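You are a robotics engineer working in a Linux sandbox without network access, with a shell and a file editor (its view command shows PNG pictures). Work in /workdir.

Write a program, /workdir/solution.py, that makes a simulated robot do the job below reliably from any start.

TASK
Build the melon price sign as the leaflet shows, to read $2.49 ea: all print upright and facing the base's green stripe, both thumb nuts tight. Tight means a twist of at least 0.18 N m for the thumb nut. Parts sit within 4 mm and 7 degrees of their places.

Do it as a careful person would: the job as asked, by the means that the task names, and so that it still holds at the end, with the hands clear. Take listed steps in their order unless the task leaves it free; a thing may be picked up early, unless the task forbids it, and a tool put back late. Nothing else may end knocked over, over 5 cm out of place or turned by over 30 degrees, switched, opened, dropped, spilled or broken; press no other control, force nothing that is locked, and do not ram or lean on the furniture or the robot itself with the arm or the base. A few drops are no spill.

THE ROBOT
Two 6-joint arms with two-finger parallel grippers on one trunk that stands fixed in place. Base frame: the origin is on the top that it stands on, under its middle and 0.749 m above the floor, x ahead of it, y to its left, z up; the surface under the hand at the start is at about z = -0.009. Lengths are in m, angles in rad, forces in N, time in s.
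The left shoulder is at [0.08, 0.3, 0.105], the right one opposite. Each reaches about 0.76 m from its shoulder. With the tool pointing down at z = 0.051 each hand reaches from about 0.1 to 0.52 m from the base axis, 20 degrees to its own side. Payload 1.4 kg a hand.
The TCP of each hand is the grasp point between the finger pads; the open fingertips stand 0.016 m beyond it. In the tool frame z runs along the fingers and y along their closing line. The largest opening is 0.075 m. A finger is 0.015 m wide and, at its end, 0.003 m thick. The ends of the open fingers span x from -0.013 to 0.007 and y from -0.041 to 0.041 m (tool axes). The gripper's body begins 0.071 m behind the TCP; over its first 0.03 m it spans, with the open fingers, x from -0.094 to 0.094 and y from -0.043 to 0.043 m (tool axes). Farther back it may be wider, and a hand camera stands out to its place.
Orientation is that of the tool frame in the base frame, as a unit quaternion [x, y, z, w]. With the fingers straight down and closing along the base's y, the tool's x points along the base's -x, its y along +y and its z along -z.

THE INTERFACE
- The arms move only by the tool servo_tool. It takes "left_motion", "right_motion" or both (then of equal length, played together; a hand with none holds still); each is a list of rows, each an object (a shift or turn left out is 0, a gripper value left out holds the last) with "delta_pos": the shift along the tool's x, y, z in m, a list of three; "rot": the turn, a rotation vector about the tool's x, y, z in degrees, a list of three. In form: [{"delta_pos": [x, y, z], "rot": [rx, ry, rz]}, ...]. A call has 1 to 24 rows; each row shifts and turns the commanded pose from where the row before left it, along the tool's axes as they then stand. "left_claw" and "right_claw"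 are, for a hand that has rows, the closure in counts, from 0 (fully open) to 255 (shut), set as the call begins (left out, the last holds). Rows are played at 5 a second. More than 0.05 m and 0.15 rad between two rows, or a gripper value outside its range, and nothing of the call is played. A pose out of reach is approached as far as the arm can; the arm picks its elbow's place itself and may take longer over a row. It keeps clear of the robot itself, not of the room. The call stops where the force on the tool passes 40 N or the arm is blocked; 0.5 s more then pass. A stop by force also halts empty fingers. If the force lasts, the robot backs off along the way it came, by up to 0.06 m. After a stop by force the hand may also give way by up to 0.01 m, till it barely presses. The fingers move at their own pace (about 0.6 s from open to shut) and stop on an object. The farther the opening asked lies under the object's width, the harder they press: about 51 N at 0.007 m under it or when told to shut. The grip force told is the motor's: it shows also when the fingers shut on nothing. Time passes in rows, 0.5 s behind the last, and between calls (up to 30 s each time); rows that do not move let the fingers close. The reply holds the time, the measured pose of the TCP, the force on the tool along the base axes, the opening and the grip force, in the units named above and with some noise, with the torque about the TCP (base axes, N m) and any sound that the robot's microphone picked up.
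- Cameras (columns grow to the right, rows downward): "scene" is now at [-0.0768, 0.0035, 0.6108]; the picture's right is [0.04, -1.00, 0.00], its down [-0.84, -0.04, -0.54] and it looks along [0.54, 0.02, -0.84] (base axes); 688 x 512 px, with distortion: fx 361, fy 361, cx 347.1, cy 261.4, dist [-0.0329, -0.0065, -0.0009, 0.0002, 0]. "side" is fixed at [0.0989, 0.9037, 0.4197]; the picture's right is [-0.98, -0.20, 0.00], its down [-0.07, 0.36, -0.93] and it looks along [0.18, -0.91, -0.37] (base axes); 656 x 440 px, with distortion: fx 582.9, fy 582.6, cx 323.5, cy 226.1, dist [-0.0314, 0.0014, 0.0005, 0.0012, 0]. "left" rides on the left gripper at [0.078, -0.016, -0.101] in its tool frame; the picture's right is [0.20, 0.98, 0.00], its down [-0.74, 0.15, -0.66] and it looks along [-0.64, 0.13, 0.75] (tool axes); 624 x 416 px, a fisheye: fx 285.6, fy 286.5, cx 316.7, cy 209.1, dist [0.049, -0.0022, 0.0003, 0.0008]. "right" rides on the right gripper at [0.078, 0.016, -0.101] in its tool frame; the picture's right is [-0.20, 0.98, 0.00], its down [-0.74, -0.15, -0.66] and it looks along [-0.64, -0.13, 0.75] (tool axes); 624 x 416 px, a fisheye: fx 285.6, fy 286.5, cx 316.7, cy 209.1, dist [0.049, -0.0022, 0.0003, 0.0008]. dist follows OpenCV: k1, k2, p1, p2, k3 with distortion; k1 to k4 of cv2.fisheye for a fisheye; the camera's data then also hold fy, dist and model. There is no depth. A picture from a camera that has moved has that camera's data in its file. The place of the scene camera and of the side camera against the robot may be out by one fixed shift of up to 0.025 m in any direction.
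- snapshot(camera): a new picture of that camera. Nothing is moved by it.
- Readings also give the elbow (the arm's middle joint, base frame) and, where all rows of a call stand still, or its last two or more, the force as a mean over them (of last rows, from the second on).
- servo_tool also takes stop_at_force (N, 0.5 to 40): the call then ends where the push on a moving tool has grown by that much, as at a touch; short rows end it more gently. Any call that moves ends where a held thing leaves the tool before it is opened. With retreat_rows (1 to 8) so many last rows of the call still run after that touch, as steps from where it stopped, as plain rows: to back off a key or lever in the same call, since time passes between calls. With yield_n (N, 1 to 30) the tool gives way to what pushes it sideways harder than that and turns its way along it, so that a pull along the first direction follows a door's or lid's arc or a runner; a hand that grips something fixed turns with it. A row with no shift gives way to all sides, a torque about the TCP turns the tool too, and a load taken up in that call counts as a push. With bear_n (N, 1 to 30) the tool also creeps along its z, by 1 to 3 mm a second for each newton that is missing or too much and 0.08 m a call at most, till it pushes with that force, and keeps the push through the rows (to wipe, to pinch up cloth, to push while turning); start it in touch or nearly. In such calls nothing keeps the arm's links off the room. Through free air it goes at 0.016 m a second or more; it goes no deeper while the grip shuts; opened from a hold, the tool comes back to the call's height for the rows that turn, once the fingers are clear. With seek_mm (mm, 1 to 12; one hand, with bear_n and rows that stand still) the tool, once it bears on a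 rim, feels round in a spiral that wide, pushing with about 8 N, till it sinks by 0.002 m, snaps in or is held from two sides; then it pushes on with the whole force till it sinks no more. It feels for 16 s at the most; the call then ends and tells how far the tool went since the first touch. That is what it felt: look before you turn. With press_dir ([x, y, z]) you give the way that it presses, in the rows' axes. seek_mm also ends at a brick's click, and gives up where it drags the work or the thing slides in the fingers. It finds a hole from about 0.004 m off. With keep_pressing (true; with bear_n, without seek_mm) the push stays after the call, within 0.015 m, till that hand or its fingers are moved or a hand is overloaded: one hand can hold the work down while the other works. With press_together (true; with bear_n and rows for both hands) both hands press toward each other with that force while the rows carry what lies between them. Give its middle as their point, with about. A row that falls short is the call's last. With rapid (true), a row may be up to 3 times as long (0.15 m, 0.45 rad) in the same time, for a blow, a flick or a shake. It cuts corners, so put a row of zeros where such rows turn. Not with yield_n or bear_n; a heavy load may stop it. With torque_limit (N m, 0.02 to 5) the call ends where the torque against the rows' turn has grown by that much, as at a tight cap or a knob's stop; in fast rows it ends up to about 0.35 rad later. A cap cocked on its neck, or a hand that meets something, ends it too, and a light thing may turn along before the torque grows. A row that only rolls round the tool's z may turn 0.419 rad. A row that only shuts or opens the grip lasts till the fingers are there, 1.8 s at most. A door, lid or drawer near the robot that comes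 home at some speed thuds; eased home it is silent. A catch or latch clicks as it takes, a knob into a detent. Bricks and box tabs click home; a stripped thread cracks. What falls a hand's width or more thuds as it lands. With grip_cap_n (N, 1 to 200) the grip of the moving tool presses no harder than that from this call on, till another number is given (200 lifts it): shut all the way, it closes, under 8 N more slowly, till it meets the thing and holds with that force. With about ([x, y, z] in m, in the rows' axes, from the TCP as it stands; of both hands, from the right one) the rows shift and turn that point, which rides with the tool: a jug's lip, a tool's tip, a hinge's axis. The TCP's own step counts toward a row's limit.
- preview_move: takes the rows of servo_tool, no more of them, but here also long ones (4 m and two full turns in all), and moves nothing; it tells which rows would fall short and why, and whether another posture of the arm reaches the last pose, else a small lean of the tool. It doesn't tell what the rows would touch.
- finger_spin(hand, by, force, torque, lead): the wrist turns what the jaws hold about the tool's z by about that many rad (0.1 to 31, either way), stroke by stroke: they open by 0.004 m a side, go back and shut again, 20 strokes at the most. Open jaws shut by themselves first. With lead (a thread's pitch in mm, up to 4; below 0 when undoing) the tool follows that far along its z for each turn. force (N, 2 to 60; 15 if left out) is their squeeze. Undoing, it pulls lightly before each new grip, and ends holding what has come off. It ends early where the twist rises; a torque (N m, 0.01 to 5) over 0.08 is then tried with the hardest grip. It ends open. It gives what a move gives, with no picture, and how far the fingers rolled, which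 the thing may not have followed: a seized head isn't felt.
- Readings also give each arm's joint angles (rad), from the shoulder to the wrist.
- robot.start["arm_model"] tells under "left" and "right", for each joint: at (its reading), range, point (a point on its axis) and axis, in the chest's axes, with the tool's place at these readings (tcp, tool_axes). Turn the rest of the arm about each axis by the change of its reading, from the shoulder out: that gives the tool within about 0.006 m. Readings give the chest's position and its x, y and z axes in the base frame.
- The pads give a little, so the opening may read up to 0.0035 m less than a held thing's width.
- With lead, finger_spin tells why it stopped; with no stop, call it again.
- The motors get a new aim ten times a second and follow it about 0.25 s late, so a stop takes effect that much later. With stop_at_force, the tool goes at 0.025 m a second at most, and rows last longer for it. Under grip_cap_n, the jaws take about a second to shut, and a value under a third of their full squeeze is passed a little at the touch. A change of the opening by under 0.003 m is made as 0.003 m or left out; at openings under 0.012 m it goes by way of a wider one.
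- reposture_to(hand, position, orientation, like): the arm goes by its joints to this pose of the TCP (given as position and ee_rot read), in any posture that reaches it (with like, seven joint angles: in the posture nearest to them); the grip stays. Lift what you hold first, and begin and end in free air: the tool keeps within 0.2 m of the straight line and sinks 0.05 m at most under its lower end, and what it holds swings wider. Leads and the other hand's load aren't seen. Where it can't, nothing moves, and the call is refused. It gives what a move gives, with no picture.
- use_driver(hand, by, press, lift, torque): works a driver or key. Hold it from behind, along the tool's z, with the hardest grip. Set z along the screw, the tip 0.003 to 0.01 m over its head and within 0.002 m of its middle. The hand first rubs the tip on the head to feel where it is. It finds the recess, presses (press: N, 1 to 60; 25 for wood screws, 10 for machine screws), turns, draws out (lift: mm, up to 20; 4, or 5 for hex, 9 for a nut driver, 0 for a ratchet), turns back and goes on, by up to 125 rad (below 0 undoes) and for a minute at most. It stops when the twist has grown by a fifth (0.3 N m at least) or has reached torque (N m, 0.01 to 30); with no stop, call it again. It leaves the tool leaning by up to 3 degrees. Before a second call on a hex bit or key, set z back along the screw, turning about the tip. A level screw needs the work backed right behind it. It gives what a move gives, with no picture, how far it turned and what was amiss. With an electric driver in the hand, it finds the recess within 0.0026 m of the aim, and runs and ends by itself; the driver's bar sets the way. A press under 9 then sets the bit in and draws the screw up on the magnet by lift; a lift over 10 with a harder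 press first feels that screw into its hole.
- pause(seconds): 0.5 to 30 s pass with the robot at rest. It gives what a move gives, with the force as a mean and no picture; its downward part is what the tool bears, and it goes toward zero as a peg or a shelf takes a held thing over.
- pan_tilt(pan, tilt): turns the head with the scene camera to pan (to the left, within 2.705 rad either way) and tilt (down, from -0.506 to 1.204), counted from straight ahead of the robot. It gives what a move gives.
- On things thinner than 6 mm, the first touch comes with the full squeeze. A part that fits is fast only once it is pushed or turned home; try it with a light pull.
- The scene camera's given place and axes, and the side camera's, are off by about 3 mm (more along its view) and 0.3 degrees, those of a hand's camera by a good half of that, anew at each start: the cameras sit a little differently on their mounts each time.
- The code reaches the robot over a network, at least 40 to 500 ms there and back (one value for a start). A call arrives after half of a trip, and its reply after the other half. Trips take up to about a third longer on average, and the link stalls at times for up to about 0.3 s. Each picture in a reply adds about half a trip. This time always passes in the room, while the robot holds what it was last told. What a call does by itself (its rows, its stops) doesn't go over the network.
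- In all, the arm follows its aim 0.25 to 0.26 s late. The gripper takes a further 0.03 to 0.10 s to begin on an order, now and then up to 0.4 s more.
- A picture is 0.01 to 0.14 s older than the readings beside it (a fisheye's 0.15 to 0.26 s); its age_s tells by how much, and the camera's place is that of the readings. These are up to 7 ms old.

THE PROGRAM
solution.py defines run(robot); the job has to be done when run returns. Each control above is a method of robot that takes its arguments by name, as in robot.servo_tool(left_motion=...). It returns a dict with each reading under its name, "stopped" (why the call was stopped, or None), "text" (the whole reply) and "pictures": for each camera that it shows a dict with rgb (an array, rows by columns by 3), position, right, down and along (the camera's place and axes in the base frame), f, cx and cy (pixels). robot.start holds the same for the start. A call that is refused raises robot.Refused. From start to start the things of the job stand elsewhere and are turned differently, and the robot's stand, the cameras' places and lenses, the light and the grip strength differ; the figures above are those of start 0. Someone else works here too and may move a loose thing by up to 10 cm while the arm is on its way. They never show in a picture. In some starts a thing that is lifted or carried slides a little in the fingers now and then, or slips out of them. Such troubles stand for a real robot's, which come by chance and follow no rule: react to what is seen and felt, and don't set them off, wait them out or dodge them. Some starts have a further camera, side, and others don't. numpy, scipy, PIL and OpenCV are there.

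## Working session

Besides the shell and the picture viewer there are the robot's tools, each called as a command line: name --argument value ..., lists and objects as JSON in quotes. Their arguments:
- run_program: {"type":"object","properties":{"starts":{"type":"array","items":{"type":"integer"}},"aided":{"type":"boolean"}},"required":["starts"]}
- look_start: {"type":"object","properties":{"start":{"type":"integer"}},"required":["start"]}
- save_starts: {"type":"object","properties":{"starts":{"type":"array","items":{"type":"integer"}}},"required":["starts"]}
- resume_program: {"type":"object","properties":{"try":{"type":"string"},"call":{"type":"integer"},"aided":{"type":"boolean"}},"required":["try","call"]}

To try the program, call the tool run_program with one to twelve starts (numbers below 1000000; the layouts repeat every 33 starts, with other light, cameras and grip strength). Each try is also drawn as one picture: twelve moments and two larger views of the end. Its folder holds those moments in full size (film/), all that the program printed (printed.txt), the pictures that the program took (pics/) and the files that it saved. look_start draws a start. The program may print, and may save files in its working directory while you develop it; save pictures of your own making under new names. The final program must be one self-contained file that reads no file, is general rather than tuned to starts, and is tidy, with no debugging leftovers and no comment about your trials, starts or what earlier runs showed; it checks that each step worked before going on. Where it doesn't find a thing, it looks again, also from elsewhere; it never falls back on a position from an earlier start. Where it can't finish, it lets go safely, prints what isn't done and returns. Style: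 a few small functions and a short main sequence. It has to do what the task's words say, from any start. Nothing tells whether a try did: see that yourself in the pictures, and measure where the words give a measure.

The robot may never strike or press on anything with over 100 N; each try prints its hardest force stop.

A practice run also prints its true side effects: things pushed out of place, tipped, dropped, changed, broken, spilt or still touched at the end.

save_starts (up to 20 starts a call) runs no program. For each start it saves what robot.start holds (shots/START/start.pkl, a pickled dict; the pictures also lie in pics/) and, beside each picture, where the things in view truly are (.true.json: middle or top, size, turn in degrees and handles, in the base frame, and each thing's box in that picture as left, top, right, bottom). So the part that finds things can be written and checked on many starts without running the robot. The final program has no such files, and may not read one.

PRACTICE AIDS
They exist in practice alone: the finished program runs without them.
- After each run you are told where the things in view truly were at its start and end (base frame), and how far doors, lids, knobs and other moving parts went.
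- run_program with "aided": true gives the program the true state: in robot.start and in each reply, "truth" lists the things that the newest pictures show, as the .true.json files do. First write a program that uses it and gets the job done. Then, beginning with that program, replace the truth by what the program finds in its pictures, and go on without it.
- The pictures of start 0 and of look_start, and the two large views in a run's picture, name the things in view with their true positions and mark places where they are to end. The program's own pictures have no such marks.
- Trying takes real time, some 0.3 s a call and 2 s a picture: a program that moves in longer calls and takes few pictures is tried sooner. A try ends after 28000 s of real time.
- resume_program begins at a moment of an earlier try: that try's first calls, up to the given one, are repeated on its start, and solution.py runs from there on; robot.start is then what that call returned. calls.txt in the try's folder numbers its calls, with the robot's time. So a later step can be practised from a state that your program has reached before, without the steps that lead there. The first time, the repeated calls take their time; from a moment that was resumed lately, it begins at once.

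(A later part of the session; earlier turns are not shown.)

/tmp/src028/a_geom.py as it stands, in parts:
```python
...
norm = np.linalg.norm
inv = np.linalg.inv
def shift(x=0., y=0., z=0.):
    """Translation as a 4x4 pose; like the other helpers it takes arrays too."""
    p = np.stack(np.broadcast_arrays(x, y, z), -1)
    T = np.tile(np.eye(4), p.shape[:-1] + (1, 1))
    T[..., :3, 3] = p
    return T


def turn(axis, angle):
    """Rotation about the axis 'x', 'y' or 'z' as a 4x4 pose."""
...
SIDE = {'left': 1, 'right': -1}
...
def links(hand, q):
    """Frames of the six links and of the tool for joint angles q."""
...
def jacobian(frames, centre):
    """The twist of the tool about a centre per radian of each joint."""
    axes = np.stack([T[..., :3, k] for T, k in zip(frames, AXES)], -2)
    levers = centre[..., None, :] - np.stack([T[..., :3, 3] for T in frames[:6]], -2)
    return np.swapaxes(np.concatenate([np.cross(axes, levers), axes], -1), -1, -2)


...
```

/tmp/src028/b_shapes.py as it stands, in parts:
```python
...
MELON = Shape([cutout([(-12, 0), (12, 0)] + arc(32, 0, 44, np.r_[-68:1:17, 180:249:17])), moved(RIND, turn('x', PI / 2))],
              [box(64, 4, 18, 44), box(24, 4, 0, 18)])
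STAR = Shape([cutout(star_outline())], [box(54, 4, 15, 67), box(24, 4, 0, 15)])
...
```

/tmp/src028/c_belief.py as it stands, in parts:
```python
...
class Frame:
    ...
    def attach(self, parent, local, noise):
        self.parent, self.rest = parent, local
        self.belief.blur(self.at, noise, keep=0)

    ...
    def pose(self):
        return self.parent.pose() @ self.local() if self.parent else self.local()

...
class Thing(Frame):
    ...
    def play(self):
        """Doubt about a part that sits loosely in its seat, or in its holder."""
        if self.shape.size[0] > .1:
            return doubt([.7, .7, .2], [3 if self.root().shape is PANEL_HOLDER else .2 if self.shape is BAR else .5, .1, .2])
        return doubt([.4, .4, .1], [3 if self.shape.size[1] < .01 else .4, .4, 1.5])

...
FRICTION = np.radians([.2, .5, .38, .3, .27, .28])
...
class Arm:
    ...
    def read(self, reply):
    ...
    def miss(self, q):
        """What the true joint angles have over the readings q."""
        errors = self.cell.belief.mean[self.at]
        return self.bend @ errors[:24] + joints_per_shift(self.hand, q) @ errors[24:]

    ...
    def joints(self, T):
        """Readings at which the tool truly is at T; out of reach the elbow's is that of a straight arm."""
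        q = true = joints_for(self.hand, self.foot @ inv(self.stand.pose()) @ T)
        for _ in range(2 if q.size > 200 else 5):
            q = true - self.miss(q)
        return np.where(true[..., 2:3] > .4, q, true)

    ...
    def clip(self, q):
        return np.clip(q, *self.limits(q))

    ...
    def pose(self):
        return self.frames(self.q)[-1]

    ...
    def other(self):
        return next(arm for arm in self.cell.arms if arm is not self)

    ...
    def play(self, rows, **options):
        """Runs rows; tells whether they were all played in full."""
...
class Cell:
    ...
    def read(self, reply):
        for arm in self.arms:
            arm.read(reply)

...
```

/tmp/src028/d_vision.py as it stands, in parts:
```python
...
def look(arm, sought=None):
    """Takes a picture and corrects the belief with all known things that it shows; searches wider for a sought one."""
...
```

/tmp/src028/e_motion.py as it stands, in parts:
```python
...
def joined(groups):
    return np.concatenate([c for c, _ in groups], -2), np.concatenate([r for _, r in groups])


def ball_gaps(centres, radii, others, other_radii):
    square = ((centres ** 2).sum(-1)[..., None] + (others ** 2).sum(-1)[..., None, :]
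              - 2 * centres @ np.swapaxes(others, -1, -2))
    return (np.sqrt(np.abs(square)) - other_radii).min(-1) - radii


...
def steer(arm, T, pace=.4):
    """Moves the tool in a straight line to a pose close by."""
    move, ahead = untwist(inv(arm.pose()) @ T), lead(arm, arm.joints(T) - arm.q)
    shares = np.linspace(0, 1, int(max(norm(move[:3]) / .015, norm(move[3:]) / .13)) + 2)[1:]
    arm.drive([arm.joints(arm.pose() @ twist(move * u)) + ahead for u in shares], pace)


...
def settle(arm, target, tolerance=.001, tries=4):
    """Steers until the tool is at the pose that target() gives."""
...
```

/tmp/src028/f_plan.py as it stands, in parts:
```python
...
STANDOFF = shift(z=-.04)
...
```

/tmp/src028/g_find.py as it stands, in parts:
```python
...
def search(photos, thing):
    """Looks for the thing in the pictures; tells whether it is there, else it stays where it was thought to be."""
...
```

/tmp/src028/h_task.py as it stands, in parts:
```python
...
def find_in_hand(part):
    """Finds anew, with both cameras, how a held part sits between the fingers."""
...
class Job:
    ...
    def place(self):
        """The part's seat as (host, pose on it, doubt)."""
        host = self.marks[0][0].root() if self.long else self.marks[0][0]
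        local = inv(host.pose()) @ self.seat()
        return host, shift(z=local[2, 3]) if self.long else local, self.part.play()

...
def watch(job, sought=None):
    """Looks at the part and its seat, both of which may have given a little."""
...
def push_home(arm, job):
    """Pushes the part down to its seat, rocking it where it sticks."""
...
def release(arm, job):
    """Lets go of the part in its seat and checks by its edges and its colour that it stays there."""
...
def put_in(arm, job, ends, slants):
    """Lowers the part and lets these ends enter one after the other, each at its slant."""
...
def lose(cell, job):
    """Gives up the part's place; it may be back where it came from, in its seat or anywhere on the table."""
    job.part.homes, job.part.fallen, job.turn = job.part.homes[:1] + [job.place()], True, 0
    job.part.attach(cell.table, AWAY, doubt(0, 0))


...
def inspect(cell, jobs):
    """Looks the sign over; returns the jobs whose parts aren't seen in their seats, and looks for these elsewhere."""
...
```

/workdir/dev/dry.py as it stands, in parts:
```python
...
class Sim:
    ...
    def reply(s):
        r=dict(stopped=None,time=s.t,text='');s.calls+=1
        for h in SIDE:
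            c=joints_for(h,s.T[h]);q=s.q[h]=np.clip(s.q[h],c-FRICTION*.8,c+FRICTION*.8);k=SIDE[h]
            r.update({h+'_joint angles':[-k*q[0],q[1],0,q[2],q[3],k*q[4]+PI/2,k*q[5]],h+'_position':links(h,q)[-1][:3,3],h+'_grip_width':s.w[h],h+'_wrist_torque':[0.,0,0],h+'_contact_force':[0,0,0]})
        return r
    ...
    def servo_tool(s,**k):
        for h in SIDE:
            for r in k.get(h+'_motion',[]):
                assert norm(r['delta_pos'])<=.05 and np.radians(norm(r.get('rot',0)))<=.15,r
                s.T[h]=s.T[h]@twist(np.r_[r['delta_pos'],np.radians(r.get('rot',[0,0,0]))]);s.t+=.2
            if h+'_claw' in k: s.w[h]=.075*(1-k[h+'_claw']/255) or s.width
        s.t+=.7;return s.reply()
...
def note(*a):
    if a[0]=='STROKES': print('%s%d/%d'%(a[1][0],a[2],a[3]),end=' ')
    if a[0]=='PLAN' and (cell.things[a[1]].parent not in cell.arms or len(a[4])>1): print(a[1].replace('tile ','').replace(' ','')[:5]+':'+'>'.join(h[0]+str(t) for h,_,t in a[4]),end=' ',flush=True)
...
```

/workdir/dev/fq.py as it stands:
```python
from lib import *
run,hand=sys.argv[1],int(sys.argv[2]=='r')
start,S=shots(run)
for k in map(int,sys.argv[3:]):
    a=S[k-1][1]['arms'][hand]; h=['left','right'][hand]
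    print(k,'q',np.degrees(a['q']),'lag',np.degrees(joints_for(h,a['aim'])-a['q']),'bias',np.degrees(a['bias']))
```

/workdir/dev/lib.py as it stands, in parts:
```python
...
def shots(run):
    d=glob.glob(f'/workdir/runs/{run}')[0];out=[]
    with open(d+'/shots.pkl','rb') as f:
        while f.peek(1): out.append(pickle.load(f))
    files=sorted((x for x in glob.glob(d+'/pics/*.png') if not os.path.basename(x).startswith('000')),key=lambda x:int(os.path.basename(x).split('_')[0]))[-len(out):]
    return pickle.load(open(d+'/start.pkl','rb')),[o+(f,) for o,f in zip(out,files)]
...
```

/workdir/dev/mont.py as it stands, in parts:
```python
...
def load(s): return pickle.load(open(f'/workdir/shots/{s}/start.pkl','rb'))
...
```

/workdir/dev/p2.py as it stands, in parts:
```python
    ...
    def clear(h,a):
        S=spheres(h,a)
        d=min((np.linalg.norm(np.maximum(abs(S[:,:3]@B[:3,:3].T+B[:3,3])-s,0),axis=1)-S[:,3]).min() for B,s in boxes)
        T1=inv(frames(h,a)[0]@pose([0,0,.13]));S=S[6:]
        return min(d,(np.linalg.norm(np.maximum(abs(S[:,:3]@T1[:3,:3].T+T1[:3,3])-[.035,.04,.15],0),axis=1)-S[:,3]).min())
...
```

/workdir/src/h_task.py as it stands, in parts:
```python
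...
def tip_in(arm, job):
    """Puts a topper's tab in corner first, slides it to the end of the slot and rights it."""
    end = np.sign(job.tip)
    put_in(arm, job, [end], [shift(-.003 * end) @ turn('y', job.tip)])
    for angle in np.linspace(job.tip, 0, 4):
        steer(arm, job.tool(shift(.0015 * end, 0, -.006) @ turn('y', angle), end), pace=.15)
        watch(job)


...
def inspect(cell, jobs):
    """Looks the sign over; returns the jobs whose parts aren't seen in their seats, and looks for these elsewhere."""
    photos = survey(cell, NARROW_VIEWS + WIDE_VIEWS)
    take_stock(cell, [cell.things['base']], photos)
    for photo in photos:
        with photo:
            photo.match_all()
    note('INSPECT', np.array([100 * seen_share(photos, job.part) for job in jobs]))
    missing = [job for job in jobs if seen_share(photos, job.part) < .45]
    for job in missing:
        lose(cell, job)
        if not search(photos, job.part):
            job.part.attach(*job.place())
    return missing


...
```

```bash
cd /workdir/dev; python fq.py 028_start141 l 499 500 501 502 503 504 505; head -c 600 ../runs/028_start141/calls.txt; ls ../runs/028_start141; cat > tp.py <<'E'
from lib import *
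import re
for d in sorted(glob.glob('/workdir/runs/'+sys.argv[1])):
    L=open(d+'/log.txt').read().split('\n'); start,S=shots(os.path.basename(d))
    on=False;seq=[];pic=None;fresh=True
    for l in L:
        if 'PLAN' in l: on='topper' in l; hand=int("('right'" in l.split('[',1)[1][:9]); seq=[]
        if not on: continue
        if '  pic' in l and fresh: pic=int(l.split()[2]); fresh=False
        if ' .. ' in l:
            v=np.array(re.findall(r'-?\d+\.\d*',l.split('..',1)[1]),float); seq.append((pic,v)); fresh=True
        if 'STEP' in l: end=float(l.split()[-1]); pushed=False
        if ' push ' in l and not pushed:
            pushed=True
            if not end: continue
            s=seq[-5:]; o=0 if end<0 else 3; h=['left','right'][hand]
            a=S[s[1][0]-1][1]['arms'][hand]; b=S[s[2][0]-1][1]['arms'][hand]; fr=links(h,a['q']); J=jacobian(fr,fr[-1][:3,3])
            print(d[-3:],h[0],'r%.2f'%norm(fr[-1][:2,3]-[.06,.3*SIDE[h]]),' '.join('(%4.1f %4.1f %4.1f)'%(v[o]*end,v[o+1],v[o+2]) for _,v in s),'biasz %.1f'%(1000*(J@a['bias'])[2]), 'leadz %.1f'%(1000*(J@(FRICTION*np.sign(b['q']-a['q'])))[2]))
E
python tp.py "02[68]*"
```

```text
499 q [-70.53  29.39  60.8   41.58 -12.95  -8.67] lag [ 0.22 -1.13  0.2  -0.08  0.15 -0.22] bias [ 0.13 -0.45  0.43 -0.05 -0.04 -0.08]
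500 q [-70.63  29.36  61.29  40.66 -12.96  -8.68] lag [ 0.16 -1.28  1.57 -0.68  0.32 -0.14] bias [ 0.13 -0.55  0.56 -0.04  0.   -0.08]
501 q [-70.62  29.14  62.86  39.2  -12.97  -8.68] lag [ 0.11 -1.14  0.45  0.64  0.33  0.07] bias [ 0.13 -0.63  0.57  0.18  0.04 -0.06]
502 q [-70.5   27.83  65.5   36.84 -13.09  -8.69] lag [ 0.35 -1.25  0.52  1.82  0.16 -0.09] bias [ 0.13 -0.63  0.57  0.18  0.04 -0.06]
503 q [-70.71  30.42  58.49  44.31 -12.41  -9.1 ] lag [-0.04  0.38  0.38  0.41  0.35 -0.27] bias [ 0.13 -0.63  0.57  0.18  0.04 -0.06]
504 q [-71.07  33.52  52.19  49.56 -11.85  -9.22] lag [-0.11  0.89 -0.5   1.17  0.32 -0.55] bias [ 0.13 -0.63  0.57  0.18  0.04 -0.06]
505 q [-71.36  37.73  43.8   55.92 -11.22  -9.62] lag [-0.24  1.24 -1.24  1.79  0.43 -0.37] bias [ 0.13 -0.63  0.57  0.18  0.04 -0.06]
1 1.1 s pause
2 1.3 s snapshot
3 2.6 s pause
4 2.8 s snapshot
5 5.8 s servo_tool
6 8.7 s servo_tool
7 12.4 s servo_tool
8 13.5 s pause
9 13.7 s snapshot
10 16.1 s servo_tool
11 17.3 s pause
12 17.4 s snapshot
13 21.4 s servo_tool
14 22.6 s pause
15 22.8 s snapshot
16 24.7 s servo_tool
17 25.9 s pause
18 26.1 s snapshot
19 29.6 s servo_tool
20 30.8 s pause
21 30.9 s snapshot
22 32.5 s servo_tool
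23 36.2 s servo_tool
24 37.4 s pause
25 37.6 s snapshot
26 39.9 s servo_tool
27 41.1 s pause
28 41.3 s snapshot
29 45.3 s servo_tool
30 46.4 s pause
31 46.6 s snapshot
32 48.6 s servo_tool
33 49.8 s paucalls.txt
film
film.png
log.txt
pics
printed.txt
shots.pkl
solution.py
start.pkl
125 l r0.35 (-2.5 -0.1 -4.1) (-0.1  0.1 -5.6) ( 0.4  0.7 -5.2) ( 0.4  0.4 -6.0) ( 0.7  0.1 -6.0) biasz 1.9 leadz -1.3
125 l r0.42 (-1.7  0.1 -4.9) (-1.4  0.1 -6.1) (-1.1  0.5 -4.5) (-0.5  0.5 -6.0) ( 0.3  0.3 -6.0) biasz -0.0 leadz -1.9
126 l r0.48 (-3.4 -0.2 -5.1) (-2.5  0.1 -5.1) ( 2.5 -3.0 -0.6) ( 2.0 -1.3 -0.5) ( 1.9 -0.7 -0.7) biasz 4.7 leadz -2.4
126 r r0.17 (-3.2  0.5 -3.7) (-0.9  0.1 -4.1) (-1.1  0.1 -8.4) (-0.5 -0.0 -8.1) ( 0.2  0.1 -8.2) biasz 0.3 leadz 0.3
127 l r0.42 (-2.2  0.6 -4.1) (-0.4  0.2 -4.9) (-0.2  0.4 -3.8) ( 0.1  0.2 -4.0) ( 0.3  0.2 -4.4) biasz 2.2 leadz -1.8
127 l r0.33 (-2.5 -0.1 -3.5) (-0.5  0.5 -4.3) (-0.4  0.2 -6.4) (-0.0  0.2 -6.9) ( 0.5  0.3 -6.5) biasz 0.3 leadz -1.0
128 l r0.35 (-2.3  0.2 -5.8) (-1.0 -0.1 -4.6) (-0.6 -0.3 -4.0) (-0.4 -0.3 -5.5) (-0.0 -0.3 -6.1) biasz 3.0 leadz -1.3
128 l r0.28 (-1.2 -0.7 -4.6) (-1.0 -0.8 -4.8) (-0.7 -0.8 -4.7) (-0.3 -0.3 -6.0) ( 0.2 -0.5 -5.9) biasz 3.1 leadz -0.8
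129 r r0.32 (-2.7  0.0 -4.9) (-1.0 -0.2 -4.6) (-1.0  0.0 -6.4) (-0.4 -0.2 -6.3) ( 0.2 -0.4 -6.7) biasz 1.2 leadz -0.9
129 r r0.24 (-3.4  0.1 -4.7) (-0.9  0.1 -5.1) ( 0.7  0.4 -5.6) ( 0.7  0.1 -7.0) ( 0.1  0.1 -7.0) biasz 4.2 leadz -0.3
130 l r0.37 (-3.4  0.0 -4.1) (-0.6  0.1 -6.5) (-0.6  0.5 -6.7) (-0.2  0.0 -7.8) (-0.2 -0.0 -7.1) biasz 0.1 leadz -1.6
130 l r0.43 (-3.1 -0.4 -5.2) (-0.5 -0.2 -6.2) ( 0.6  0.1 -4.6) ( 0.9  0.1 -5.4) ( 0.6  0.2 -5.1) biasz -0.8 leadz -2.1
131 r r0.22 (-2.8  0.9 -3.4) (-0.6  0.3 -4.5) (-0.2  0.0 -4.2) ( 0.0  0.1 -3.9) ( 0.0 -0.7 -5.4) biasz 0.9 leadz -0.1
131 l r0.53 (-3.3  0.4 -4.8) (-1.0 -0.0 -6.2) ( 0.3  0.9 -2.2) (-0.0  0.3 -4.8) ( 0.2  0.0 -4.0) biasz 0.9 leadz -2.7
132 l r0.50 (-2.6 -0.5 -3.0) (-0.1 -0.0 -4.8) ( 3.2 -1.7 -1.3) ( 1.7  1.5 -0.9) ( 1.4  0.7 -1.0) biasz 5.7 leadz -2.4
132 r r0.23 (-2.8  0.2 -4.8) (-1.3 -0.1 -7.0) (-0.4 -0.2 -5.2) (-0.3 -0.2 -4.5) ( 0.4  0.1 -5.5) biasz 2.0 leadz -0.1
151 l r0.29 (-4.0  0.3 -5.2) (-3.1  0.5 -4.5) (-3.0  0.6 -4.8) (-2.7  0.6 -6.4) (-2.1  0.5 -6.8) biasz -0.5 leadz -0.8
151 l r0.23 (-3.0  0.2 -4.6) (-0.6  0.1 -5.2) (-0.8  0.1 -7.7) (-0.4  0.0 -8.1) (-0.1 -0.1 -8.3) biasz -0.2 leadz -0.3
155 r r0.44 (-3.8  0.8 -3.1) ( 0.0  0.7 -5.7) ( 1.2  1.0 -6.3) ( 1.7  0.8 -5.7) ( 1.2  0.5 -9.0) biasz -1.5 leadz 5.3
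155 l r0.15 (-3.8  0.2 -4.6) (-1.0  0.5 -4.3) (-1.4  0.4 -7.5) (-0.8  0.2 -7.5) (-0.3  0.3 -7.7) biasz 1.7 leadz 0.5
133 l r0.38 (-3.4  0.4 -3.5) (-2.8  0.5 -3.9) ( 0.5  0.5 -4.8) ( 0.8  0.0 -5.3) ( 1.0  0.1 -4.7) biasz -1.1 leadz -1.5
134 r r0.29 (-2.9  0.8 -4.6) (-0.7  0.4 -5.2) (-0.2  0.5 -5.2) ( 0.2  0.5 -5.7) ( 0.6  0.3 -6.3) biasz -0.6 leadz 0.5
134 l r0.51 (-3.2 -0.1 -4.7) (-1.1  0.0 -5.0) ( 3.6  3.0 -0.4) ( 0.3  1.7 -0.2) ( 0.6  1.8 -0.1) biasz 4.0 leadz -2.5
134 l r0.51 (-3.7 -0.0 -2.6) (-3.1  0.0 -3.0) ( 0.6  0.8 -1.7) (-0.2  0.2 -5.2) ( 0.1  0.5 -3.0) biasz 2.6 leadz -2.6
135 r r0.22 (-3.3  0.2 -4.4) (-3.1  0.1 -4.7) (-0.3  0.6 -5.2) ( 0.1  0.4 -6.2) ( 0.6  0.5 -5.6) biasz -0.6 leadz -0.2
135 l r0.51 (-3.6  0.7 -3.9) ( 3.1  5.9 -3.5) (-1.4 -0.1 -3.3) ( 4.3 -1.4 -2.2) (-1.3 -1.8 -2.2) biasz -1.2 leadz -2.6
136 r r0.14 (-3.8 -0.3 -3.4) (-1.1 -0.4 -6.4) (-0.2  0.1 -4.4) ( 0.0 -0.0 -4.5) ( 0.4  0.0 -5.1) biasz -0.0 leadz 3.1
136 l r0.48 (-2.6  0.7 -4.6) (-0.9 -0.0 -4.6) (-0.4 -0.1 -4.1) (-0.3 -0.1 -5.4) ( 0.2 -0.1 -5.1) biasz -0.3 leadz 5.8
137 l r0.24 (-2.8  0.1 -3.6) (-0.6  0.0 -5.2) (-0.6  0.3 -7.9) ( 0.1  0.2 -8.6) ( 0.2  0.2 -8.4) biasz -0.2 leadz -0.3
137 l r0.32 (-2.3 -0.2 -5.2) (-1.4 -0.2 -5.1) (-1.1  0.1 -6.5) (-0.4 -0.1 -6.4) ( 0.3 -0.1 -6.8) biasz -0.8 leadz -1.0
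138 l r0.36 (-4.0 -0.4 -3.9) (-1.9 -0.3 -5.5) (-0.6 -0.7 -5.9) (-0.6 -0.8 -6.5) ( 0.2 -0.7 -6.2) biasz 1.5 leadz -1.3
138 l r0.42 (-3.8 -0.4 -4.2) (-0.5 -0.1 -3.5) ( 0.7 -0.6 -1.8) ( 0.6 -0.1 -1.7) (-0.1  0.2 -2.4) biasz 2.4 leadz -1.8
139 l r0.38 (-3.6 -0.8 -4.6) (-0.9 -0.5 -5.4) ( 0.1  0.0 -2.1) (-0.1 -0.4 -4.3) ( 0.2 -0.5 -4.0) biasz 4.1 leadz -1.6
139 l r0.45 (-2.3 -0.0 -4.3) (-0.9 -0.4 -5.0) ( 2.4  1.4  0.2) ( 1.5  1.2  0.2) ( 0.1 -0.3 -4.3) biasz 3.5 leadz -2.1
140 l r0.52 (-3.4  0.1 -3.6) (-1.2  0.1 -4.8) ( 3.8  3.0 -0.9) ( 2.0  1.4 -0.7) ( 1.4  0.9 -1.1) biasz 4.2 leadz -2.5
140 l r0.44 (-2.8  0.1 -3.2) (-0.4  0.1 -5.4) ( 1.1  0.8 -1.9) ( 0.5  0.5 -3.0) ( 0.7  0.1 -3.2) biasz 3.0 leadz -2.0
141 l r0.47 (-3.2  0.0 -4.4) (-1.5 -0.2 -4.7) ( 0.4  0.8 -1.6) (-0.3 -0.3 -3.1) (-0.2  0.0 -2.6) biasz 2.2 leadz -2.1
141 l r0.55 (-5.1  0.5 -4.9) (-4.6  0.4 -4.5) ( 1.3  1.4  0.5) ( 1.3  1.2  0.4) ( 1.2  1.0  0.3) biasz 1.3 leadz -2.8
141 l r0.54 (-5.9  0.5 -3.7) (-5.8  0.3 -2.8) ( 4.0  0.5  0.7) ( 3.9  2.3  0.3) ( 5.1  1.3  0.3) biasz 1.9 leadz -2.7
141 l r0.54 (-2.2 -0.1 -6.7) (-2.3 -0.1 -6.3) ( 0.3  0.6  1.3) ( 0.9  0.3  1.5) ( 0.7 -0.1  1.6) biasz 2.6 leadz -2.8
142 l r0.28 (-3.1  0.1 -3.8) (-0.9 -0.0 -4.3) (-0.6  0.1 -5.3) (-0.3  0.1 -4.9) ( 0.0 -0.2 -5.0) biasz 1.4 leadz 3.0
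142 l r0.25 (-3.5 -0.3 -5.2) (-0.4  0.3 -5.7) (-0.4 -0.4 -7.6) (-0.0 -0.0 -9.5) ( 0.5  0.0 -9.1) biasz 2.0 leadz -0.2
143 r r0.29 (-3.7  0.2 -3.5) (-0.3 -0.2 -5.1) (-0.3  0.2 -7.0) ( 0.1 -0.3 -6.7) ( 0.3 -0.0 -7.0) biasz -1.5 leadz -0.6
143 r r0.23 (-3.0 -0.3 -4.3) (-1.7  0.2 -7.4) (-1.2 -0.3 -7.4) (-0.7  0.2 -5.5) ( 0.3  0.2 -6.4) biasz -0.6 leadz 0.2
144 l r0.52 (-4.5 -0.3 -3.6) (-2.2 -0.2 -4.0) ( 4.1 -1.0 -0.0) ( 3.9 -0.5  0.5) ( 2.7  0.3  0.6) biasz 7.2 leadz -2.5
144 r r0.23 (-2.9  0.5 -4.5) (-1.0  0.4 -7.6) (-0.3  0.6 -4.9) ( 0.4  0.9 -3.3) ( 0.7  1.3 -3.1) biasz 4.2 leadz 4.8
```

```bash
cd /workdir/dev; cat > fq4.py <<'E'
from lib import *
R=pickle.load(open('/tmp/fq.pkl','rb'))
st,hand,k=R[:,:3].T; step,lag,load,lash,bias,q=[R[:,3+6*i:9+6*i] for i in range(6)]
small=np.abs(step).max(1)<.2
for j,edges in ((1,[-2,1,2,3,4,5,6,7,8,9,10,12]),(2,[4,4.5,4.7,4.9,5.1,5.3,6.5]),(3,[0,.3,.5,.7,.9,1.1,1.5])):
  print('joint',j)
  for a,b in zip(edges,edges[1:]):
    o=[]
    for s in (1,-1):
        m=small&(lash[:,j]*s<-.99)&(step[:,j]*s>.008)&(load[:,j]>a)&(load[:,j]<=b)&(np.abs(lag[:,j])<.05)
        o.append((m.sum(),np.degrees(np.percentile(lag[m,j],[25,50,75])) if m.sum() else np.zeros(3)))
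    print(a,b,*o[0],*o[1],'f %.2f c %.2f'%((o[0][1][1]-o[1][1][1])/2,(o[0][1][1]+o[1][1][1])/2))
E
python fq4.py
```

```text
joint 1
-2 1 64 [0.01 0.15 0.39] 76 [-0.48 -0.24 -0.02] f 0.19 c -0.04
1 2 71 [-0.05  0.2   0.39] 72 [-0.41 -0.24 -0.11] f 0.22 c -0.02
2 3 62 [0.11 0.28 0.48] 41 [-0.49 -0.4  -0.13] f 0.34 c -0.06
3 4 61 [0.08 0.23 0.46] 94 [-0.66 -0.44 -0.22] f 0.33 c -0.11
4 5 65 [0.1  0.33 0.54] 64 [-0.68 -0.5  -0.16] f 0.42 c -0.09
5 6 68 [0.22 0.51 0.66] 63 [-1.03 -0.79 -0.53] f 0.65 c -0.14
6 7 58 [0.14 0.39 0.58] 64 [-1.11 -0.91 -0.39] f 0.65 c -0.26
7 8 67 [0.16 0.49 0.76] 63 [-1.27 -0.95 -0.63] f 0.72 c -0.23
8 9 72 [0.29 0.53 0.74] 68 [-1.24 -0.87 -0.41] f 0.70 c -0.17
9 10 48 [0.09 0.52 0.77] 32 [-0.95 -0.62 -0.39] f 0.57 c -0.05
10 12 17 [0.41 0.63 1.03] 4 [-1.32 -1.19 -1.14] f 0.91 c -0.28
joint 2
4 4.5 222 [-0.1   0.25  0.48] 119 [-0.82 -0.55 -0.19] f 0.40 c -0.15
4.5 4.7 507 [-0.05  0.24  0.51] 118 [-0.83 -0.53 -0.01] f 0.38 c -0.15
4.7 4.9 572 [-0.    0.34  0.71] 116 [-0.94 -0.62 -0.12] f 0.48 c -0.14
4.9 5.1 240 [-0.01  0.4   0.84] 68 [-0.98 -0.55 -0.21] f 0.47 c -0.08
5.1 5.3 72 [0.2  0.51 0.88] 51 [-0.81 -0.5  -0.18] f 0.50 c 0.01
5.3 6.5 33 [0.24 0.62 1.08] 50 [-0.95 -0.67 -0.33] f 0.65 c -0.03
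joint 3
0 0.3 67 [0.11 0.33 0.52] 252 [-0.42 -0.25 -0.02] f 0.29 c 0.04
0.3 0.5 79 [0.01 0.28 0.52] 361 [-0.48 -0.22  0.05] f 0.25 c 0.03
0.5 0.7 98 [0.2  0.45 0.71] 518 [-0.67 -0.37 -0.09] f 0.41 c 0.04
0.7 0.9 79 [0.33 0.57 0.91] 222 [-0.84 -0.43 -0.07] f 0.50 c 0.07
0.9 1.1 61 [0.36 0.65 0.93] 117 [-0.43 -0.09  0.26] f 0.37 c 0.28
1.1 1.5 28 [0.32 0.63 1.18] 92 [-0.57 -0.14  0.21] f 0.38 c 0.24
```

```bash
cd /workdir; sed -n '/^def survey/,$p' src/g_find.py; sed -n '/^def choose/,/^def [a-z_]*(.*):$/p' src/g_find.py; grep -n "SETBACK\|STOP" runs/028_start133/log.txt | cut -c1-200
```

```text
def survey(cell, views, aside=0.):
    """Takes pictures of the table from above with both hands; a view is (swing of the arm outward, roll of the hand)."""
    photos = []
    park_both(cell)
    for arm in cell.arms:
        s = SIDE[arm.hand]
        if not arm.held():
            open_to(arm, .075)
        for pan, roll in views:
            q = np.array([s * (pan + aside), -.3, 1.45, 1.48, -.15 * s * roll, 1.57 * s * roll])
            if ((pan, roll) in NARROW_VIEWS or over_table(arm, q)) and reach(arm, q):
                photos.append(Photo(arm))
        make_way(arm, [arm.other().q])
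    return photos


def list_kit(cell):
    for name, shape, parts in KIT:
        thing = Thing(cell, name, shape, cell.table, AWAY, doubt(0, 0))
        for part_name, part_shape, place in parts:
            Thing(cell, part_name, part_shape, thing, shift(*np.multiply(place, MM)), doubt(.4, .4))
    cell.things['origin strip'].homes = [(cell.things['panel holder'], shift(0, -.025, .008), doubt([2, .4, .3], .4))]


def close_ups(cell, point):
    """Up to four pictures of a place from close by, from different sides."""
    photos = []
    for arm in [arm for arm in cell.arms if not arm.held()]:
        choices = viewpoints(arm, point, distances=(.16, .3))
        eyes = (arm.frames(choices)[-1] @ arm.camera.local())[:, :3, 3]
        for _ in range(2 * bool(len(choices))):
            apart = np.min([norm(eyes - photo.eye, axis=1) for photo in photos] + [0 * eyes[:, 0] + .15], 0)
            if reach(arm, choices[np.argmax(apart * (eyes - point)[:, 2] / norm(eyes - point, axis=1) ** 2)]):
                photos.append(look(arm))
        make_way(arm, [arm.other().q])
    return photos


def search(photos, thing):
    """Looks for the thing in the pictures; tells whether it is there, else it stays where it was thought to be."""
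    cell, last = thing.cell, thing.local()
    stay = [(cell.table, last, thing.drift(5, 2))] * (not thing.lost())
    thing.attach(cell.table, AWAY @ last, doubt(0, 0))
    choose(photos, thing, stay + thing.homes + (fallen_places if thing.fallen else standing_places)(photos, thing))
    if thing.lost():
        thing.attach(cell.table, last, thing.drift(5, 2, last))
        return False
    if thing.fallen and thing.parent is cell.table:
        spot, photos = thing.middle(), photos + close_ups(cell, thing.middle())
        slides = shift(np.arange(-.06, .061, .01) if thing.shape.size[0] > .1 else np.zeros(1))
        guesses = [(cell.table, T, thing.drift(3, 1, askew=True)) for T in thing.local() @ slides]
        guesses += thing.homes + fallen_places(photos, thing)
        choose(photos, thing, [g for g in guesses if norm((g[0].pose() @ g[1])[:3, 3] - spot) < .12], detail=.25)
    if thing.shape in PRINTS and (thing.fallen or thing.shape is STRIP):
        thing.unread = (-1, 1) * (thing.parent is cell.table or thing.shape is STRIP)
    thing.fallen &= thing.parent is cell.table
    return True


def take_stock(cell, needed, photos=()):
    """Makes sure of where everything is; needed things that aren't found are looked for again from other places."""
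    missing = [thing for thing in cell.things.values() if thing.parent is cell.table and thing.shape in TINTS]
    for aside in cell.random.permutation([.1, -.1, -.25]):
        photos = photos or survey(cell, NARROW_VIEWS + WIDE_VIEWS, aside)
        missing = [thing for thing in sorted(missing, key=lambda thing: thing.fallen) if not search(photos, thing)]
        photos, names = (), [thing.name for thing in needed if thing.root() in missing]
        if not names:
            return
    raise Astray('not found: ' + ', '.join(names))


def explore(cell):
    for arm in cell.arms:
        calibrate_camera(arm)
    for arm in cell.arms:
        arm.drive([np.r_[arm.q[0], .1, 1.2, 1.45, 0, 0], PARK])
    photos = survey(cell, NARROW_VIEWS)
    align_cameras(photos)
    for arm in cell.arms:
        measure_wood(arm, photos)
    find_table(photos)
    photos += survey(cell, WIDE_VIEWS)
    outline = find_table(photos)
    list_kit(cell)
    take_stock(cell, list(cell.things.values()), photos)
    raise_walls(cell, *outline)
def choose(photos, thing, guesses, detail=0., least=.6):
    """Puts the thing at the guess (parent, pose, doubt) that the pictures bear out best, if any is good enough.

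    With detail, a guess gains by explaining more edges than the others."""
    cell, belief = thing.cell, thing.belief
    before = thing.parent, thing.rest, belief.mean, belief.cov
    outcomes, room = [(0, before)], Room(cell.arms[0], cell.load_of(thing), [])
    for guess in guesses:
        thing.attach(*guess)
        share, count = evidence(sorted(photos, key=lambda photo: norm(photo.eye - thing.middle()))[:8], cell.load_of(thing))
        housed = guess[0] is not cell.table
        if share > least and (housed or room.gaps(thing.middle()[None], 0)[0] > 0):
            outcomes.append((share + .04 * housed + detail * np.log(count), (*guess[:2], belief.mean, belief.cov)))
        belief.mean, belief.cov = before[2:]
    note('choose', thing.name, len(guesses), 100 * np.sort([o[0] for o in outcomes])[::-1][:6])
    thing.parent, thing.rest, belief.mean, belief.cov = max(outcomes, key=first)[1]


def first(items):
805:2212 STOP stopped in row 12 (left hand): the torque grew by the amount asked; the commanded pose is now the measured one
933:2701 STOP stopped in row 13 (right hand): the torque grew by the amount asked; the commanded pose is now the measured one
1009:2952 STOP stopped in row 1 (left hand): the force on the tool passed its limit at 40 N (the readings are from after the stop); the commanded pose is now the measured one
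1011:2954 SETBACK stopped in row 1 (left hand): the force on the tool passed its limit at 40 N (the readings are from after the stop); the commanded pose is now the measured one
1015:2969 SETBACK the melon topper is not where it was
1027:3273 SETBACK the melon topper is not where it was
1036:3398 SETBACK the melon topper is not where it was
1045:3522 SETBACK the melon topper is not where it was
1055:3645 SETBACK the melon topper is not where it was
1064:3768 SETBACK the melon topper is not where it was
1073:3891 SETBACK the melon topper is not where it was
1082:4013 SETBACK the melon topper is not where it was
1091:4135 SETBACK the melon topper is not where it was
```

```bash
cd /workdir; ./ed <<'E'
@@ c sub
FRICTION = np.radians([.2, .5, .38, .3, .27, .28])
STILL = {'delta_pos': [0, 0, 0]}
==
FRICTION = np.radians([.2, .47, .38, .3, .27, .28])
STILL = {'delta_pos': [0, 0, 0]}


def friction(q):
    """By how much each joint trails its command; the shoulder's friction grows as the arm reaches out."""
    return FRICTION * np.clip(1 + np.sin(q) * [0, .8, 0, 0, 0, 0], .6, 1.4)
@@ c sub
self.q - FRICTION * self.lash * (not reply['stopped']))[-1]
==
self.q - friction(self.q) * self.lash * (not reply['stopped']))[-1]
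@@ c sub
(self.q - FRICTION * self.lash / 2 - joints_for
==
(self.q - friction(self.q) * self.lash / 2 - joints_for
@@ c sub
        if norm(lag[:3]) > .03 or norm(lag[3:]) > .2:
==
        if norm(lag[:3]) > .06 * max(norm((self.aim - self.foot)[:2, 3]), .5) or norm(lag[3:]) > .2:
@@ c sub
        self.play([STILL] * wait, **{self.hand + '_claw': int(np.clip(round(255 * (1 - opening / .075)), 0, 255))})
==
        """Sets the fingers; if a stop cuts that short, it asks once more."""
        claw = {self.hand + '_claw': int(np.clip(round(255 * (1 - opening / .075)), 0, 255))}
        try:
            self.play([STILL] * wait, **claw)
        except Setback:
            self.play([STILL] * wait, **claw)
@@ e sub
        np.minimum(own, ball_gaps(*outer, *joined(groups[:3])) + .005, out=own)
==
        inner = joined([(c, r + margin) for (c, r), margin in zip(groups, (.003, 0, -.005))])
        np.minimum(own, ball_gaps(*outer, *inner), out=own)
@@ e sub
[path[-1] + lead(arm, path[-1] - [arm.q, *path][-2])]
==
[path[-1] + lead(arm, *[arm.q, *path][-2:])]
@@ e span
def lead(arm, step):
==
def make_way
==
def lead(arm, start, goal):
    """How far the command must run ahead for the joints to get to the goal against their friction."""
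    return friction(goal) * np.clip((goal - start) / .002, -1, 1) + arm.bias


@@ e sub
lead(arm, arm.joints(T) - arm.q)
==
lead(arm, arm.q, arm.joints(T))
@@ h sub
lead(arm, np.diff(q, axis=0))
==
lead(arm, q[:-1], q[1:])
@@ h span
def tip_in(arm, job):
==
def seat(arm, job):
==
def press_corner(arm, job, end, angle):
    """Keeps the corner that is in against the end of its slot while the part takes this slant."""
    tool = job.tool(shift(.0015 * end, 0, -.007) @ turn('y', angle), end)
    arm.bias = arm.bias * ((arm.joints(tool) - arm.q) * np.sign(arm.bias) > -.004)
    steer(arm, tool, pace=.15)
    watch(job)


def tip_in(arm, job):
    """Puts a topper's tab in corner first, slides it to the end of the slot and rights it."""
    end, angles = np.sign(job.tip), np.linspace(job.tip, 0, 4)
    for angle, next_angle in zip(angles, angles[1:]):
        if job.miss(end)[2] > -.001:
            job.tip = angle
            put_in(arm, job, [end], [shift(-.003 * end) @ turn('y', angle)])
            press_corner(arm, job, end, angle)
        press_corner(arm, job, end, next_angle)


def straighten(arm, job):
    """Draws the frame upright by the held topper; within its play it stays as it was pushed."""
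    base = arm.cell.things['base'].pose()
    tool = base @ shift(y=-(inv(base) @ job.part.pose())[1, 3]) @ inv(base) @ arm.pose()
    note('LEAN', (inv(base) @ job.part.pose())[1, 3] * 1000)
    settle(arm, lambda: tool, .0013)


@@ h sub
    push_home(arm, job)
    release(arm, job)
==
    push_home(arm, job)
    if job.part.shape in (MELON, STAR):
        straighten(arm, job)
    release(arm, job)
@@ h sub
                        find_in_hand(job.part)
==
                        find_in_hand(job.part)
                    elif job.part.fallen and job.part.parent is not cell.table:
                        inspect(cell, [job])
@@ h sub
        lose(cell, job)
        if not search(photos, job.part):
            job.part.attach(*job.place())
==
        home = job.part.parent, job.part.rest, 2 * job.part.play()
        lose(cell, job)
        job.part.homes.append(home)
        if not search(photos, job.part):
            job.part.attach(*home)
@@ h sub
    """Looks the sign over; returns the jobs whose parts aren't seen in their seats, and looks for these elsewhere."""
==
    """Returns the jobs whose parts aren't seen where they were left, and looks for these elsewhere."""
@@ h sub
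        self.cameras, self.chain, self.tried, self.relays, self.unseen = [], [], [], 0, 0
==
        self.cameras, self.chain, self.picks, self.tried, self.relays, self.unseen = [], [], [], [], 0, 0
@@ h sub
    part = job.part
    make_way(arm.other(), [arm.joints(part.pose() @ grasp @ job.lean @ STANDOFF)])
==
    part = job.part
    job.picks.append((arm, grasp))
    make_way(arm.other(), [arm.joints(part.pose() @ grasp @ job.lean @ STANDOFF)])
@@ h sub
        steer(arm, T, pace=.15)
    look(arm, part)
==
        steer(arm, T, pace=.15)
    job.picks.clear()
    look(arm, part)
@@ f sub
    _, job.lean, costs = min(options, key=first)
==
    _, job.lean, costs = min(options, key=first)
    for arm, failed in job.picks[1:]:
        costs[part.cell.arms.index(arm)] += 3 * (norm(poses - failed, axis=(1, 2)) < .4)
E
grep -n "FRICTION\|lead(" src/*.py dev/dry*.py; sed -n '/^def lead/,/^def make_way/p' src/e_motion.py; ./lk 028_start139 "PLAN nut 1" "SETBACK" nut1 | tail -45
```

```text
src/c_belief.py:127:FRICTION = np.radians([.2, .47, .38, .3, .27, .28])
src/c_belief.py:133:    return FRICTION * np.clip(1 + np.sin(q) * [0, .8, 0, 0, 0, 0], .6, 1.4)
src/e_motion.py:115:        if arm.drive(path[:-1] + [path[-1] + lead(arm, *[arm.q, *path][-2:])]):
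src/e_motion.py:126:def lead(arm, start, goal):
src/e_motion.py:159:    move, ahead = untwist(inv(arm.pose()) @ T), lead(arm, arm.q, arm.joints(T))
src/h_task.py:443:    return arm.drive(q[1:] + lead(arm, q[:-1], q[1:]), **options)
dev/dry.py:12:            c=joints_for(h,s.T[h]);q=s.q[h]=np.clip(s.q[h],c-FRICTION*.8,c+FRICTION*.8);k=SIDE[h]
def lead(arm, start, goal):
    """How far the command must run ahead for the joints to get to the goal against their friction."""
    return friction(goal) * np.clip((goal - start) / .002, -1, 1) + arm.bias


def make_way(arm, postures):
365l 366l 367l 368l 1565 GRIP 24.70
369l 27/28 1571 PLAN nut 1 call 1190 [('left', [-0.0, 0.012], -36)] 2.51
370l 26/28 1582 .. [5.1 1.8 20.8] [5.1 1.8 20.8] [-2.3, 2.5, -0.4]
371l 27/28 372r 5/7 1593 .. [6.4 0.6 21.5] [6.4 0.6 21.6] [-1.9, 2.2, 0.3]
373l 27/29 374r 4/7 1602 .. [1.6 -0.2 5.6] [1.6 -0.2 5.6] [4.4, -3.3, 2.2]
1602 STEP 0
375l 26/29 376r 5/7 1609 .. [1.5 -0. 2. ] [1.5 -0. 2. ] [-2.7, 1.5, -1.6]
377l 26/29 378r 4/7 1616 .. [1.6 -0.1 1.9] [1.6 -0.1 1.9] [-1.3, 0.4, -1.6]
379l 27/29 380r 4/6 1622 .. [0.7 0.5 5.1] [0.7 0.5 5. ] [-3.8, 3.2, -3.8]
1.00 381l 28/29 382r 3/7 1626 .. [-0.1 1.1 5.7] [-0.1 1.1 5.7] [1.1, -1.0, 1.2]
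-1.00 383l 28/29 384r 6/7 1632 .. [0. 0.5 4.3] [0. 0.5 4.3] [2.5, -1.7, 2.5]
-3.00 385l 26/29 386r 3/6 1637 .. [-2.2 2.1 -1.9] [-2.2 2.1 -1.9] [3.1, -2.4, 0.5]
-5.00 387l 28/29 1642 moved post holder [8. 27.3 7.2 27.6] [1.6 -0.7 -0. 0. 0. -14.5]
388r 4/7 1642 .. [-2.6 2.5 -2. ] [-2.6 2.5 -2. ] [3.9, -3.9, 2.5]
-7.00 389l 26/29 390r 4/6 1647 .. [-2.4 2.4 -2.1] [-2.4 2.4 -2.1] [4.7, -2.6, 2.3]
-9.00 391l 27/29 392r 4/6 1652 .. [-2.3 2.5 -2.2] [-2.3 2.4 -2.2] [3.5, -3.9, 2.1]
-11.00 393l 27/29 394r 5/6 1657 .. [-2.4 2.5 -2.2] [-2.4 2.5 -2.2] [4.0, -3.3, 3.7]
395l 27/29 396r 3/6 1665 .. [3.1 -3. 4.9] [3.1 -3. 4.9] [0.9, -0.4, -0.6]
397l 27/29 398r 4/6 1672 .. [-0.2 -1.1 3.9] [-0.2 -1.1 3.9] [0.3, -0.5, -0.1]
399l 27/29 400r 4/6 1678 .. [-0.4 -0.5 3.6] [-0.4 -0.5 3.6] [-3.6, 3.1, -3.7]
1.00 401l 27/29 402r 4/6 1683 .. [-0.9 0. 2.1] [-0.9 0. 2.1] [1.8, -1.5, 0.9]
-1.00 403l 26/29 404r 3/7 1688 .. [-1.2 0.3 2.2] [-1.2 0.3 2.2] [4.1, -2.1, 3.1]
-3.00 405l 26/29 406r 4/7 1693 .. [-1.2 0.4 1.8] [-1.2 0.4 1.8] [-3.8, 2.8, -0.7]
-5.00 407l 27/29 408r 4/7 1698 .. [-1.5 0.5 1.9] [-1.5 0.4 1.9] [-2.6, 3.3, 0.0]
-7.00 409l 27/29 410r 3/7 1703 .. [-1.8 0.7 2.2] [-1.8 0.7 2.2] [2.2, -0.7, 2.5]
-9.00 411l 28/29 412r 3/6 1709 .. [-1.8 0.9 2.1] [-1.8 0.9 2.1] [2.9, -0.8, 3.7]
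413l 27/29 414r 3/6 1716 .. [0.8 1.6 2.2] [0.8 1.6 2.2] [3.6, -1.9, 2.4]
415l 27/29 416r 4/7 1723 .. [1. 0.3 2.1] [1. 0.3 2.1] [1.7, -1.1, 0.7]
417l 27/28 418r 3/7 1730 .. [0. 0.4 2.3] [0. 0.4 2.3] [1.8, -2.2, 1.3]
0.33 419l 27/28 420r 2/6 1734 .. [-0.3 0.7 2. ] [-0.3 0.7 2. ] [3.7, -3.4, 3.0]
-1.67 421l 27/29 422r 3/7 1740 .. [-0.5 0.7 2. ] [-0.5 0.7 2. ] [2.6, -3.5, 2.4]
-3.67 423l 27/29 424r 4/6 1745 .. [-0.1 0.4 1.6] [-0.1 0.4 1.6] [-1.3, -0.4, 1.8]
-5.67 425l 27/29 426r 4/6 1750 .. [-0. 0.4 1.7] [-0. 0.4 1.6] [-0.2, -0.2, 2.5]
-7.67 427l 27/29 428r 3/6 1755 .. [0. 0.4 1.6] [0. 0.4 1.6] [-3.2, 2.7, 0.0]
-9.67 429l 26/28 430r 3/6 1760 .. [-0.2 0.6 1.7] [-0.2 0.6 1.6] [-3.3, 3.1, -0.4]
-11.67 431l 27/28 432r 3/6 1765 .. [-0.5 0.9 1.8] [-0.5 0.9 1.8] [-2.3, 1.2, 1.8]
433l 28/28 434r 2/6 1772 .. [-0.4 0.1 2.6] [-0.4 0.2 2.6] [0.5, 1.1, -0.5]
0.59 435l 27/28 436r 3/7 1777 .. [-0.6 0.1 2.8] [-0.6 0.2 2.7] [4.1, -1.6, 2.7]
-1.41 437l 27/28 438r 3/7 1782 .. [-0.9 0.3 2.6] [-0.9 0.3 2.6] [2.3, -2.3, 3.7]
-3.41 439l 27/28 440r 3/7 1787 .. [-1.1 0.6 2.5] [-1.1 0.6 2.5] [2.1, -1.0, 3.1]
-5.41 441l 27/28 442r 4/7 1792 .. [-1.2 0.7 2.5] [-1.2 0.7 2.5] [-3.4, 3.1, -0.3]
-7.41 443l 27/28 444r 3/7 1798 .. [-1.4 0.9 2.3] [-1.4 0.9 2.3] [-4.3, 2.4, -0.5]
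-9.41 445l 28/28 446r 3/7 1803 .. [-1.6 1.1 2.4] [-1.6 1.1 2.4] [-3.4, 1.8, 0.8]
-11.41 447l 28/28 448r 3/7 1808 .. [-1.6 1. 2.5] [-1.6 1. 2.5] [-2.8, 0.9, 1.5]
1808 SETBACK the nut 1 does not go in
```

```bash
cd /workdir; cat dev/m4.py; cat dev/m3.py; grep -n "PLAN .*topper" -B4 runs/028_start1{41,42,34}/log.txt | cut -c1-110 | grep "PLAN\|pic" | head -50
```

```text
def run(robot):
    np.set_printoptions(precision=3)
    cell = resume(robot, '026_start128', 289); arm = cell.arms[1]
    def tell(): print(cell.last['right_joint angles'], arm.q, joints_for('right', arm.aim), cell.last['right_contact_force'])
    tell()
    for d in (-.05, -.05, -.05, -.05, .05, .05, .05, .05):
        q = joints_for('right', arm.aim); q[3] += d
        T = links('right', q)[-1]; step, arm.aim = untwist(inv(arm.aim) @ T), T
        r = cell.robot.servo_tool(right_motion=[{'delta_pos': step[:3].tolist(), 'rot': np.degrees(step[3:]).tolist()}, STILL]); cell.read(r); tell(); print([l[:150] for l in r['text'].split('\n') if 'reach' in l or 'allow' in l])
_run = run
def run(robot):
    pickle.dump(dict(robot.start), open('start.pkl', 'wb')); _init = Cell.__init__
    def init(s, r): _init(s, r); s.last = r.start; CELL[:] = [s]
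    Cell.__init__ = init; _run(Spy(robot))
runs/028_start141/log.txt:930:2333 PLAN melon topper call 1690 [('left', [0.0, 0.028], -40)] 0.76
runs/028_start141/log.txt-937-2373   pic 462 l [ 0.2 -0.1 -0.1] base:16/17 mepanel:6/13
runs/028_start141/log.txt-939-2384   pic 463 l [-0.8 -0.1 -0.6] base:16/16 ntopper:27/35
runs/028_start141/log.txt:940:2384 PLAN melon topper call 1713 [('left', [0.001, 0.028], -38)] 0.71
runs/028_start141/log.txt-991-2471   pic 489 l [ 0.2 -0.1  0.3] base:7/7
runs/028_start141/log.txt-992-2473   pic 490 r [-0. -0.  0.] base:23/24
runs/028_start141/log.txt:995:2473 PLAN star topper call 1794 [('left', [-0.015, 0.04], -45)] 0.55
runs/028_start141/log.txt-1001-2492   pic 494 l [ 0.  -0.3 -0.1] base:15/17 mepanel:4/10
runs/028_start141/log.txt-1004-2500   pic 495 l [-0.  -0.   0.3] base:18/20 rossbar:8/19 rtopper:15/15
runs/028_start141/log.txt:1005:2500 PLAN star topper call 1815 [('left', [-0.015, 0.039], -44)] 0.49
runs/028_start141/log.txt-1059-2579   pic 512 l [ 0.2 -0.5  0.2] base:4/4 rtopper:17/18
runs/028_start141/log.txt-1062-2582   pic 513 l [ 0.   0.1 -0.1] base:4/4 rtopper:17/18
runs/028_start141/log.txt:1063:2592 PLAN star topper call 1893 [('left', [-0.015, 0.042], -42)] 0.53
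runs/028_start141/log.txt-1121-2678   pic 532 l [-0.1 -0.1  0.4] base:4/4 rtopper:17/17
runs/028_start141/log.txt-1124-2681   pic 533 l [-0.   0.1  0.1] base:4/4 rtopper:17/18
runs/028_start141/log.txt:1125:2691 PLAN star topper call 1978 [('left', [-0.017, 0.042], -43)] 0.43
runs/028_start141/log.txt-1250-2936   pic 591 r [-0.2 -0.4  0. ] base:21/21 rtopper:38/41
runs/028_start141/log.txt-1251-2945   pic 592 r [-1.5 -0.4  0.7] rtopper:38/46
runs/028_start141/log.txt:1253:2950 PLAN star topper call 2181 [('left', [-0.018, 0.048], -50)] 2.66
runs/028_start142/log.txt:881:1937 PLAN melon topper call 1542 [('left', [0.0, 0.028], 20)] 3.55
runs/028_start142/log.txt-884-1953   pic 411 l [-0.2  0.1 -0.1] base:34/37
runs/028_start142/log.txt-885-1956   pic 412 l [-0.3  0.3  0.1] base:32/37
runs/028_start142/log.txt-887-1965   pic 413 l [ 0.2 -0.  -0.2] base:33/36 ntopper:26/30
runs/028_start142/log.txt:888:1965 PLAN melon topper call 1563 [('left', [0.0, 0.026], 20), ('right', [-0.02, 
runs/028_start142/log.txt-892-2005   pic 417 r [-0.2  0.7  0.4] ntopper:29/33
runs/028_start142/log.txt-893-2007   pic 418 r [-0.2 -0.1 -0.1] ntopper:31/34
runs/028_start142/log.txt-895-2014   pic 419 r [ 0.3  0.2 -0.1] ntopper:26/27
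runs/028_start142/log.txt:896:2014 PLAN melon topper call 1592 [('right', [-0.019, 0.034], -98), ('left', [0.0
runs/028_start142/log.txt-902-2036   pic 424 l [-0.3  0.1 -0. ] base:11/11 ntopper:33/47
runs/028_start142/log.txt-904-2043   pic 425 l [0.2 0.2 0.1] base:12/12 ntopper:30/31
runs/028_start142/log.txt:905:2043 PLAN melon topper call 1616 [('left', [-0.001, 0.02], 25)] 0.71
runs/028_start142/log.txt-952-2114   pic 451 l [ 0.   0.3 -0.2] base:15/15
runs/028_start142/log.txt-953-2116   pic 452 r [-0. -0.  0.] base:13/13
runs/028_start142/log.txt:956:2116 PLAN star topper call 1694 [('left', [0.0, 0.052], 25), ('right', [0.0, 0.0
runs/028_start142/log.txt-959-2140   pic 455 l [-0.1  0.4  0.1] base:23/24
runs/028_start142/log.txt-960-2142   pic 456 l [ 0.2 -0.3  0. ] base:24/26
runs/028_start142/log.txt-962-2151   pic 457 l [-0.1 -0.  -0.1] base:24/25 rtopper:18/20
runs/028_start142/log.txt:963:2151 PLAN star topper call 1715 [('left', [-0.0, 0.052], 25), ('right', [0.0, 0.
runs/028_start142/log.txt-967-2180   pic 461 r [-0.1  0.5  0.2] rtopper:35/41
runs/028_start142/log.txt-968-2183   pic 462 r [-0.  -0.1 -0.1] rtopper:37/43
runs/028_start142/log.txt-970-2192   pic 463 r [0. 0. 0.] rtopper:24/28
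runs/028_start142/log.txt:971:2192 PLAN star topper call 1742 [('right', [0.001, 0.013], 180), ('left', [0.0, 
runs/028_start142/log.txt-975-2216   pic 467 l [ 0.2 -0.3 -0.2] rtopper:39/42
runs/028_start142/log.txt-976-2218   pic 468 l [ 0.3 -0.1  0. ] rtopper:39/42
runs/028_start142/log.txt-978-2226   pic 469 l [ 0.   0.1 -0. ] rtopper:45/48
runs/028_start142/log.txt:979:2226 PLAN star topper call 1769 [('left', [-0.0, 0.039], -66)] 0.55
runs/028_start134/log.txt:897:2267 PLAN star topper call 1592 [('right', [0.0, 0.04], -25)] 0.54
runs/028_start134/log.txt-900-2283   pic 435 r [ 0.5 -0.5  0.3] 
runs/028_start134/log.txt-901-2286   pic 436 r [ 0.   0.  -0.7] 
runs/028_start134/log.txt-903-2297   pic 437 r [ 0.1 -0.2 -0.4] rtopper:44/54
```

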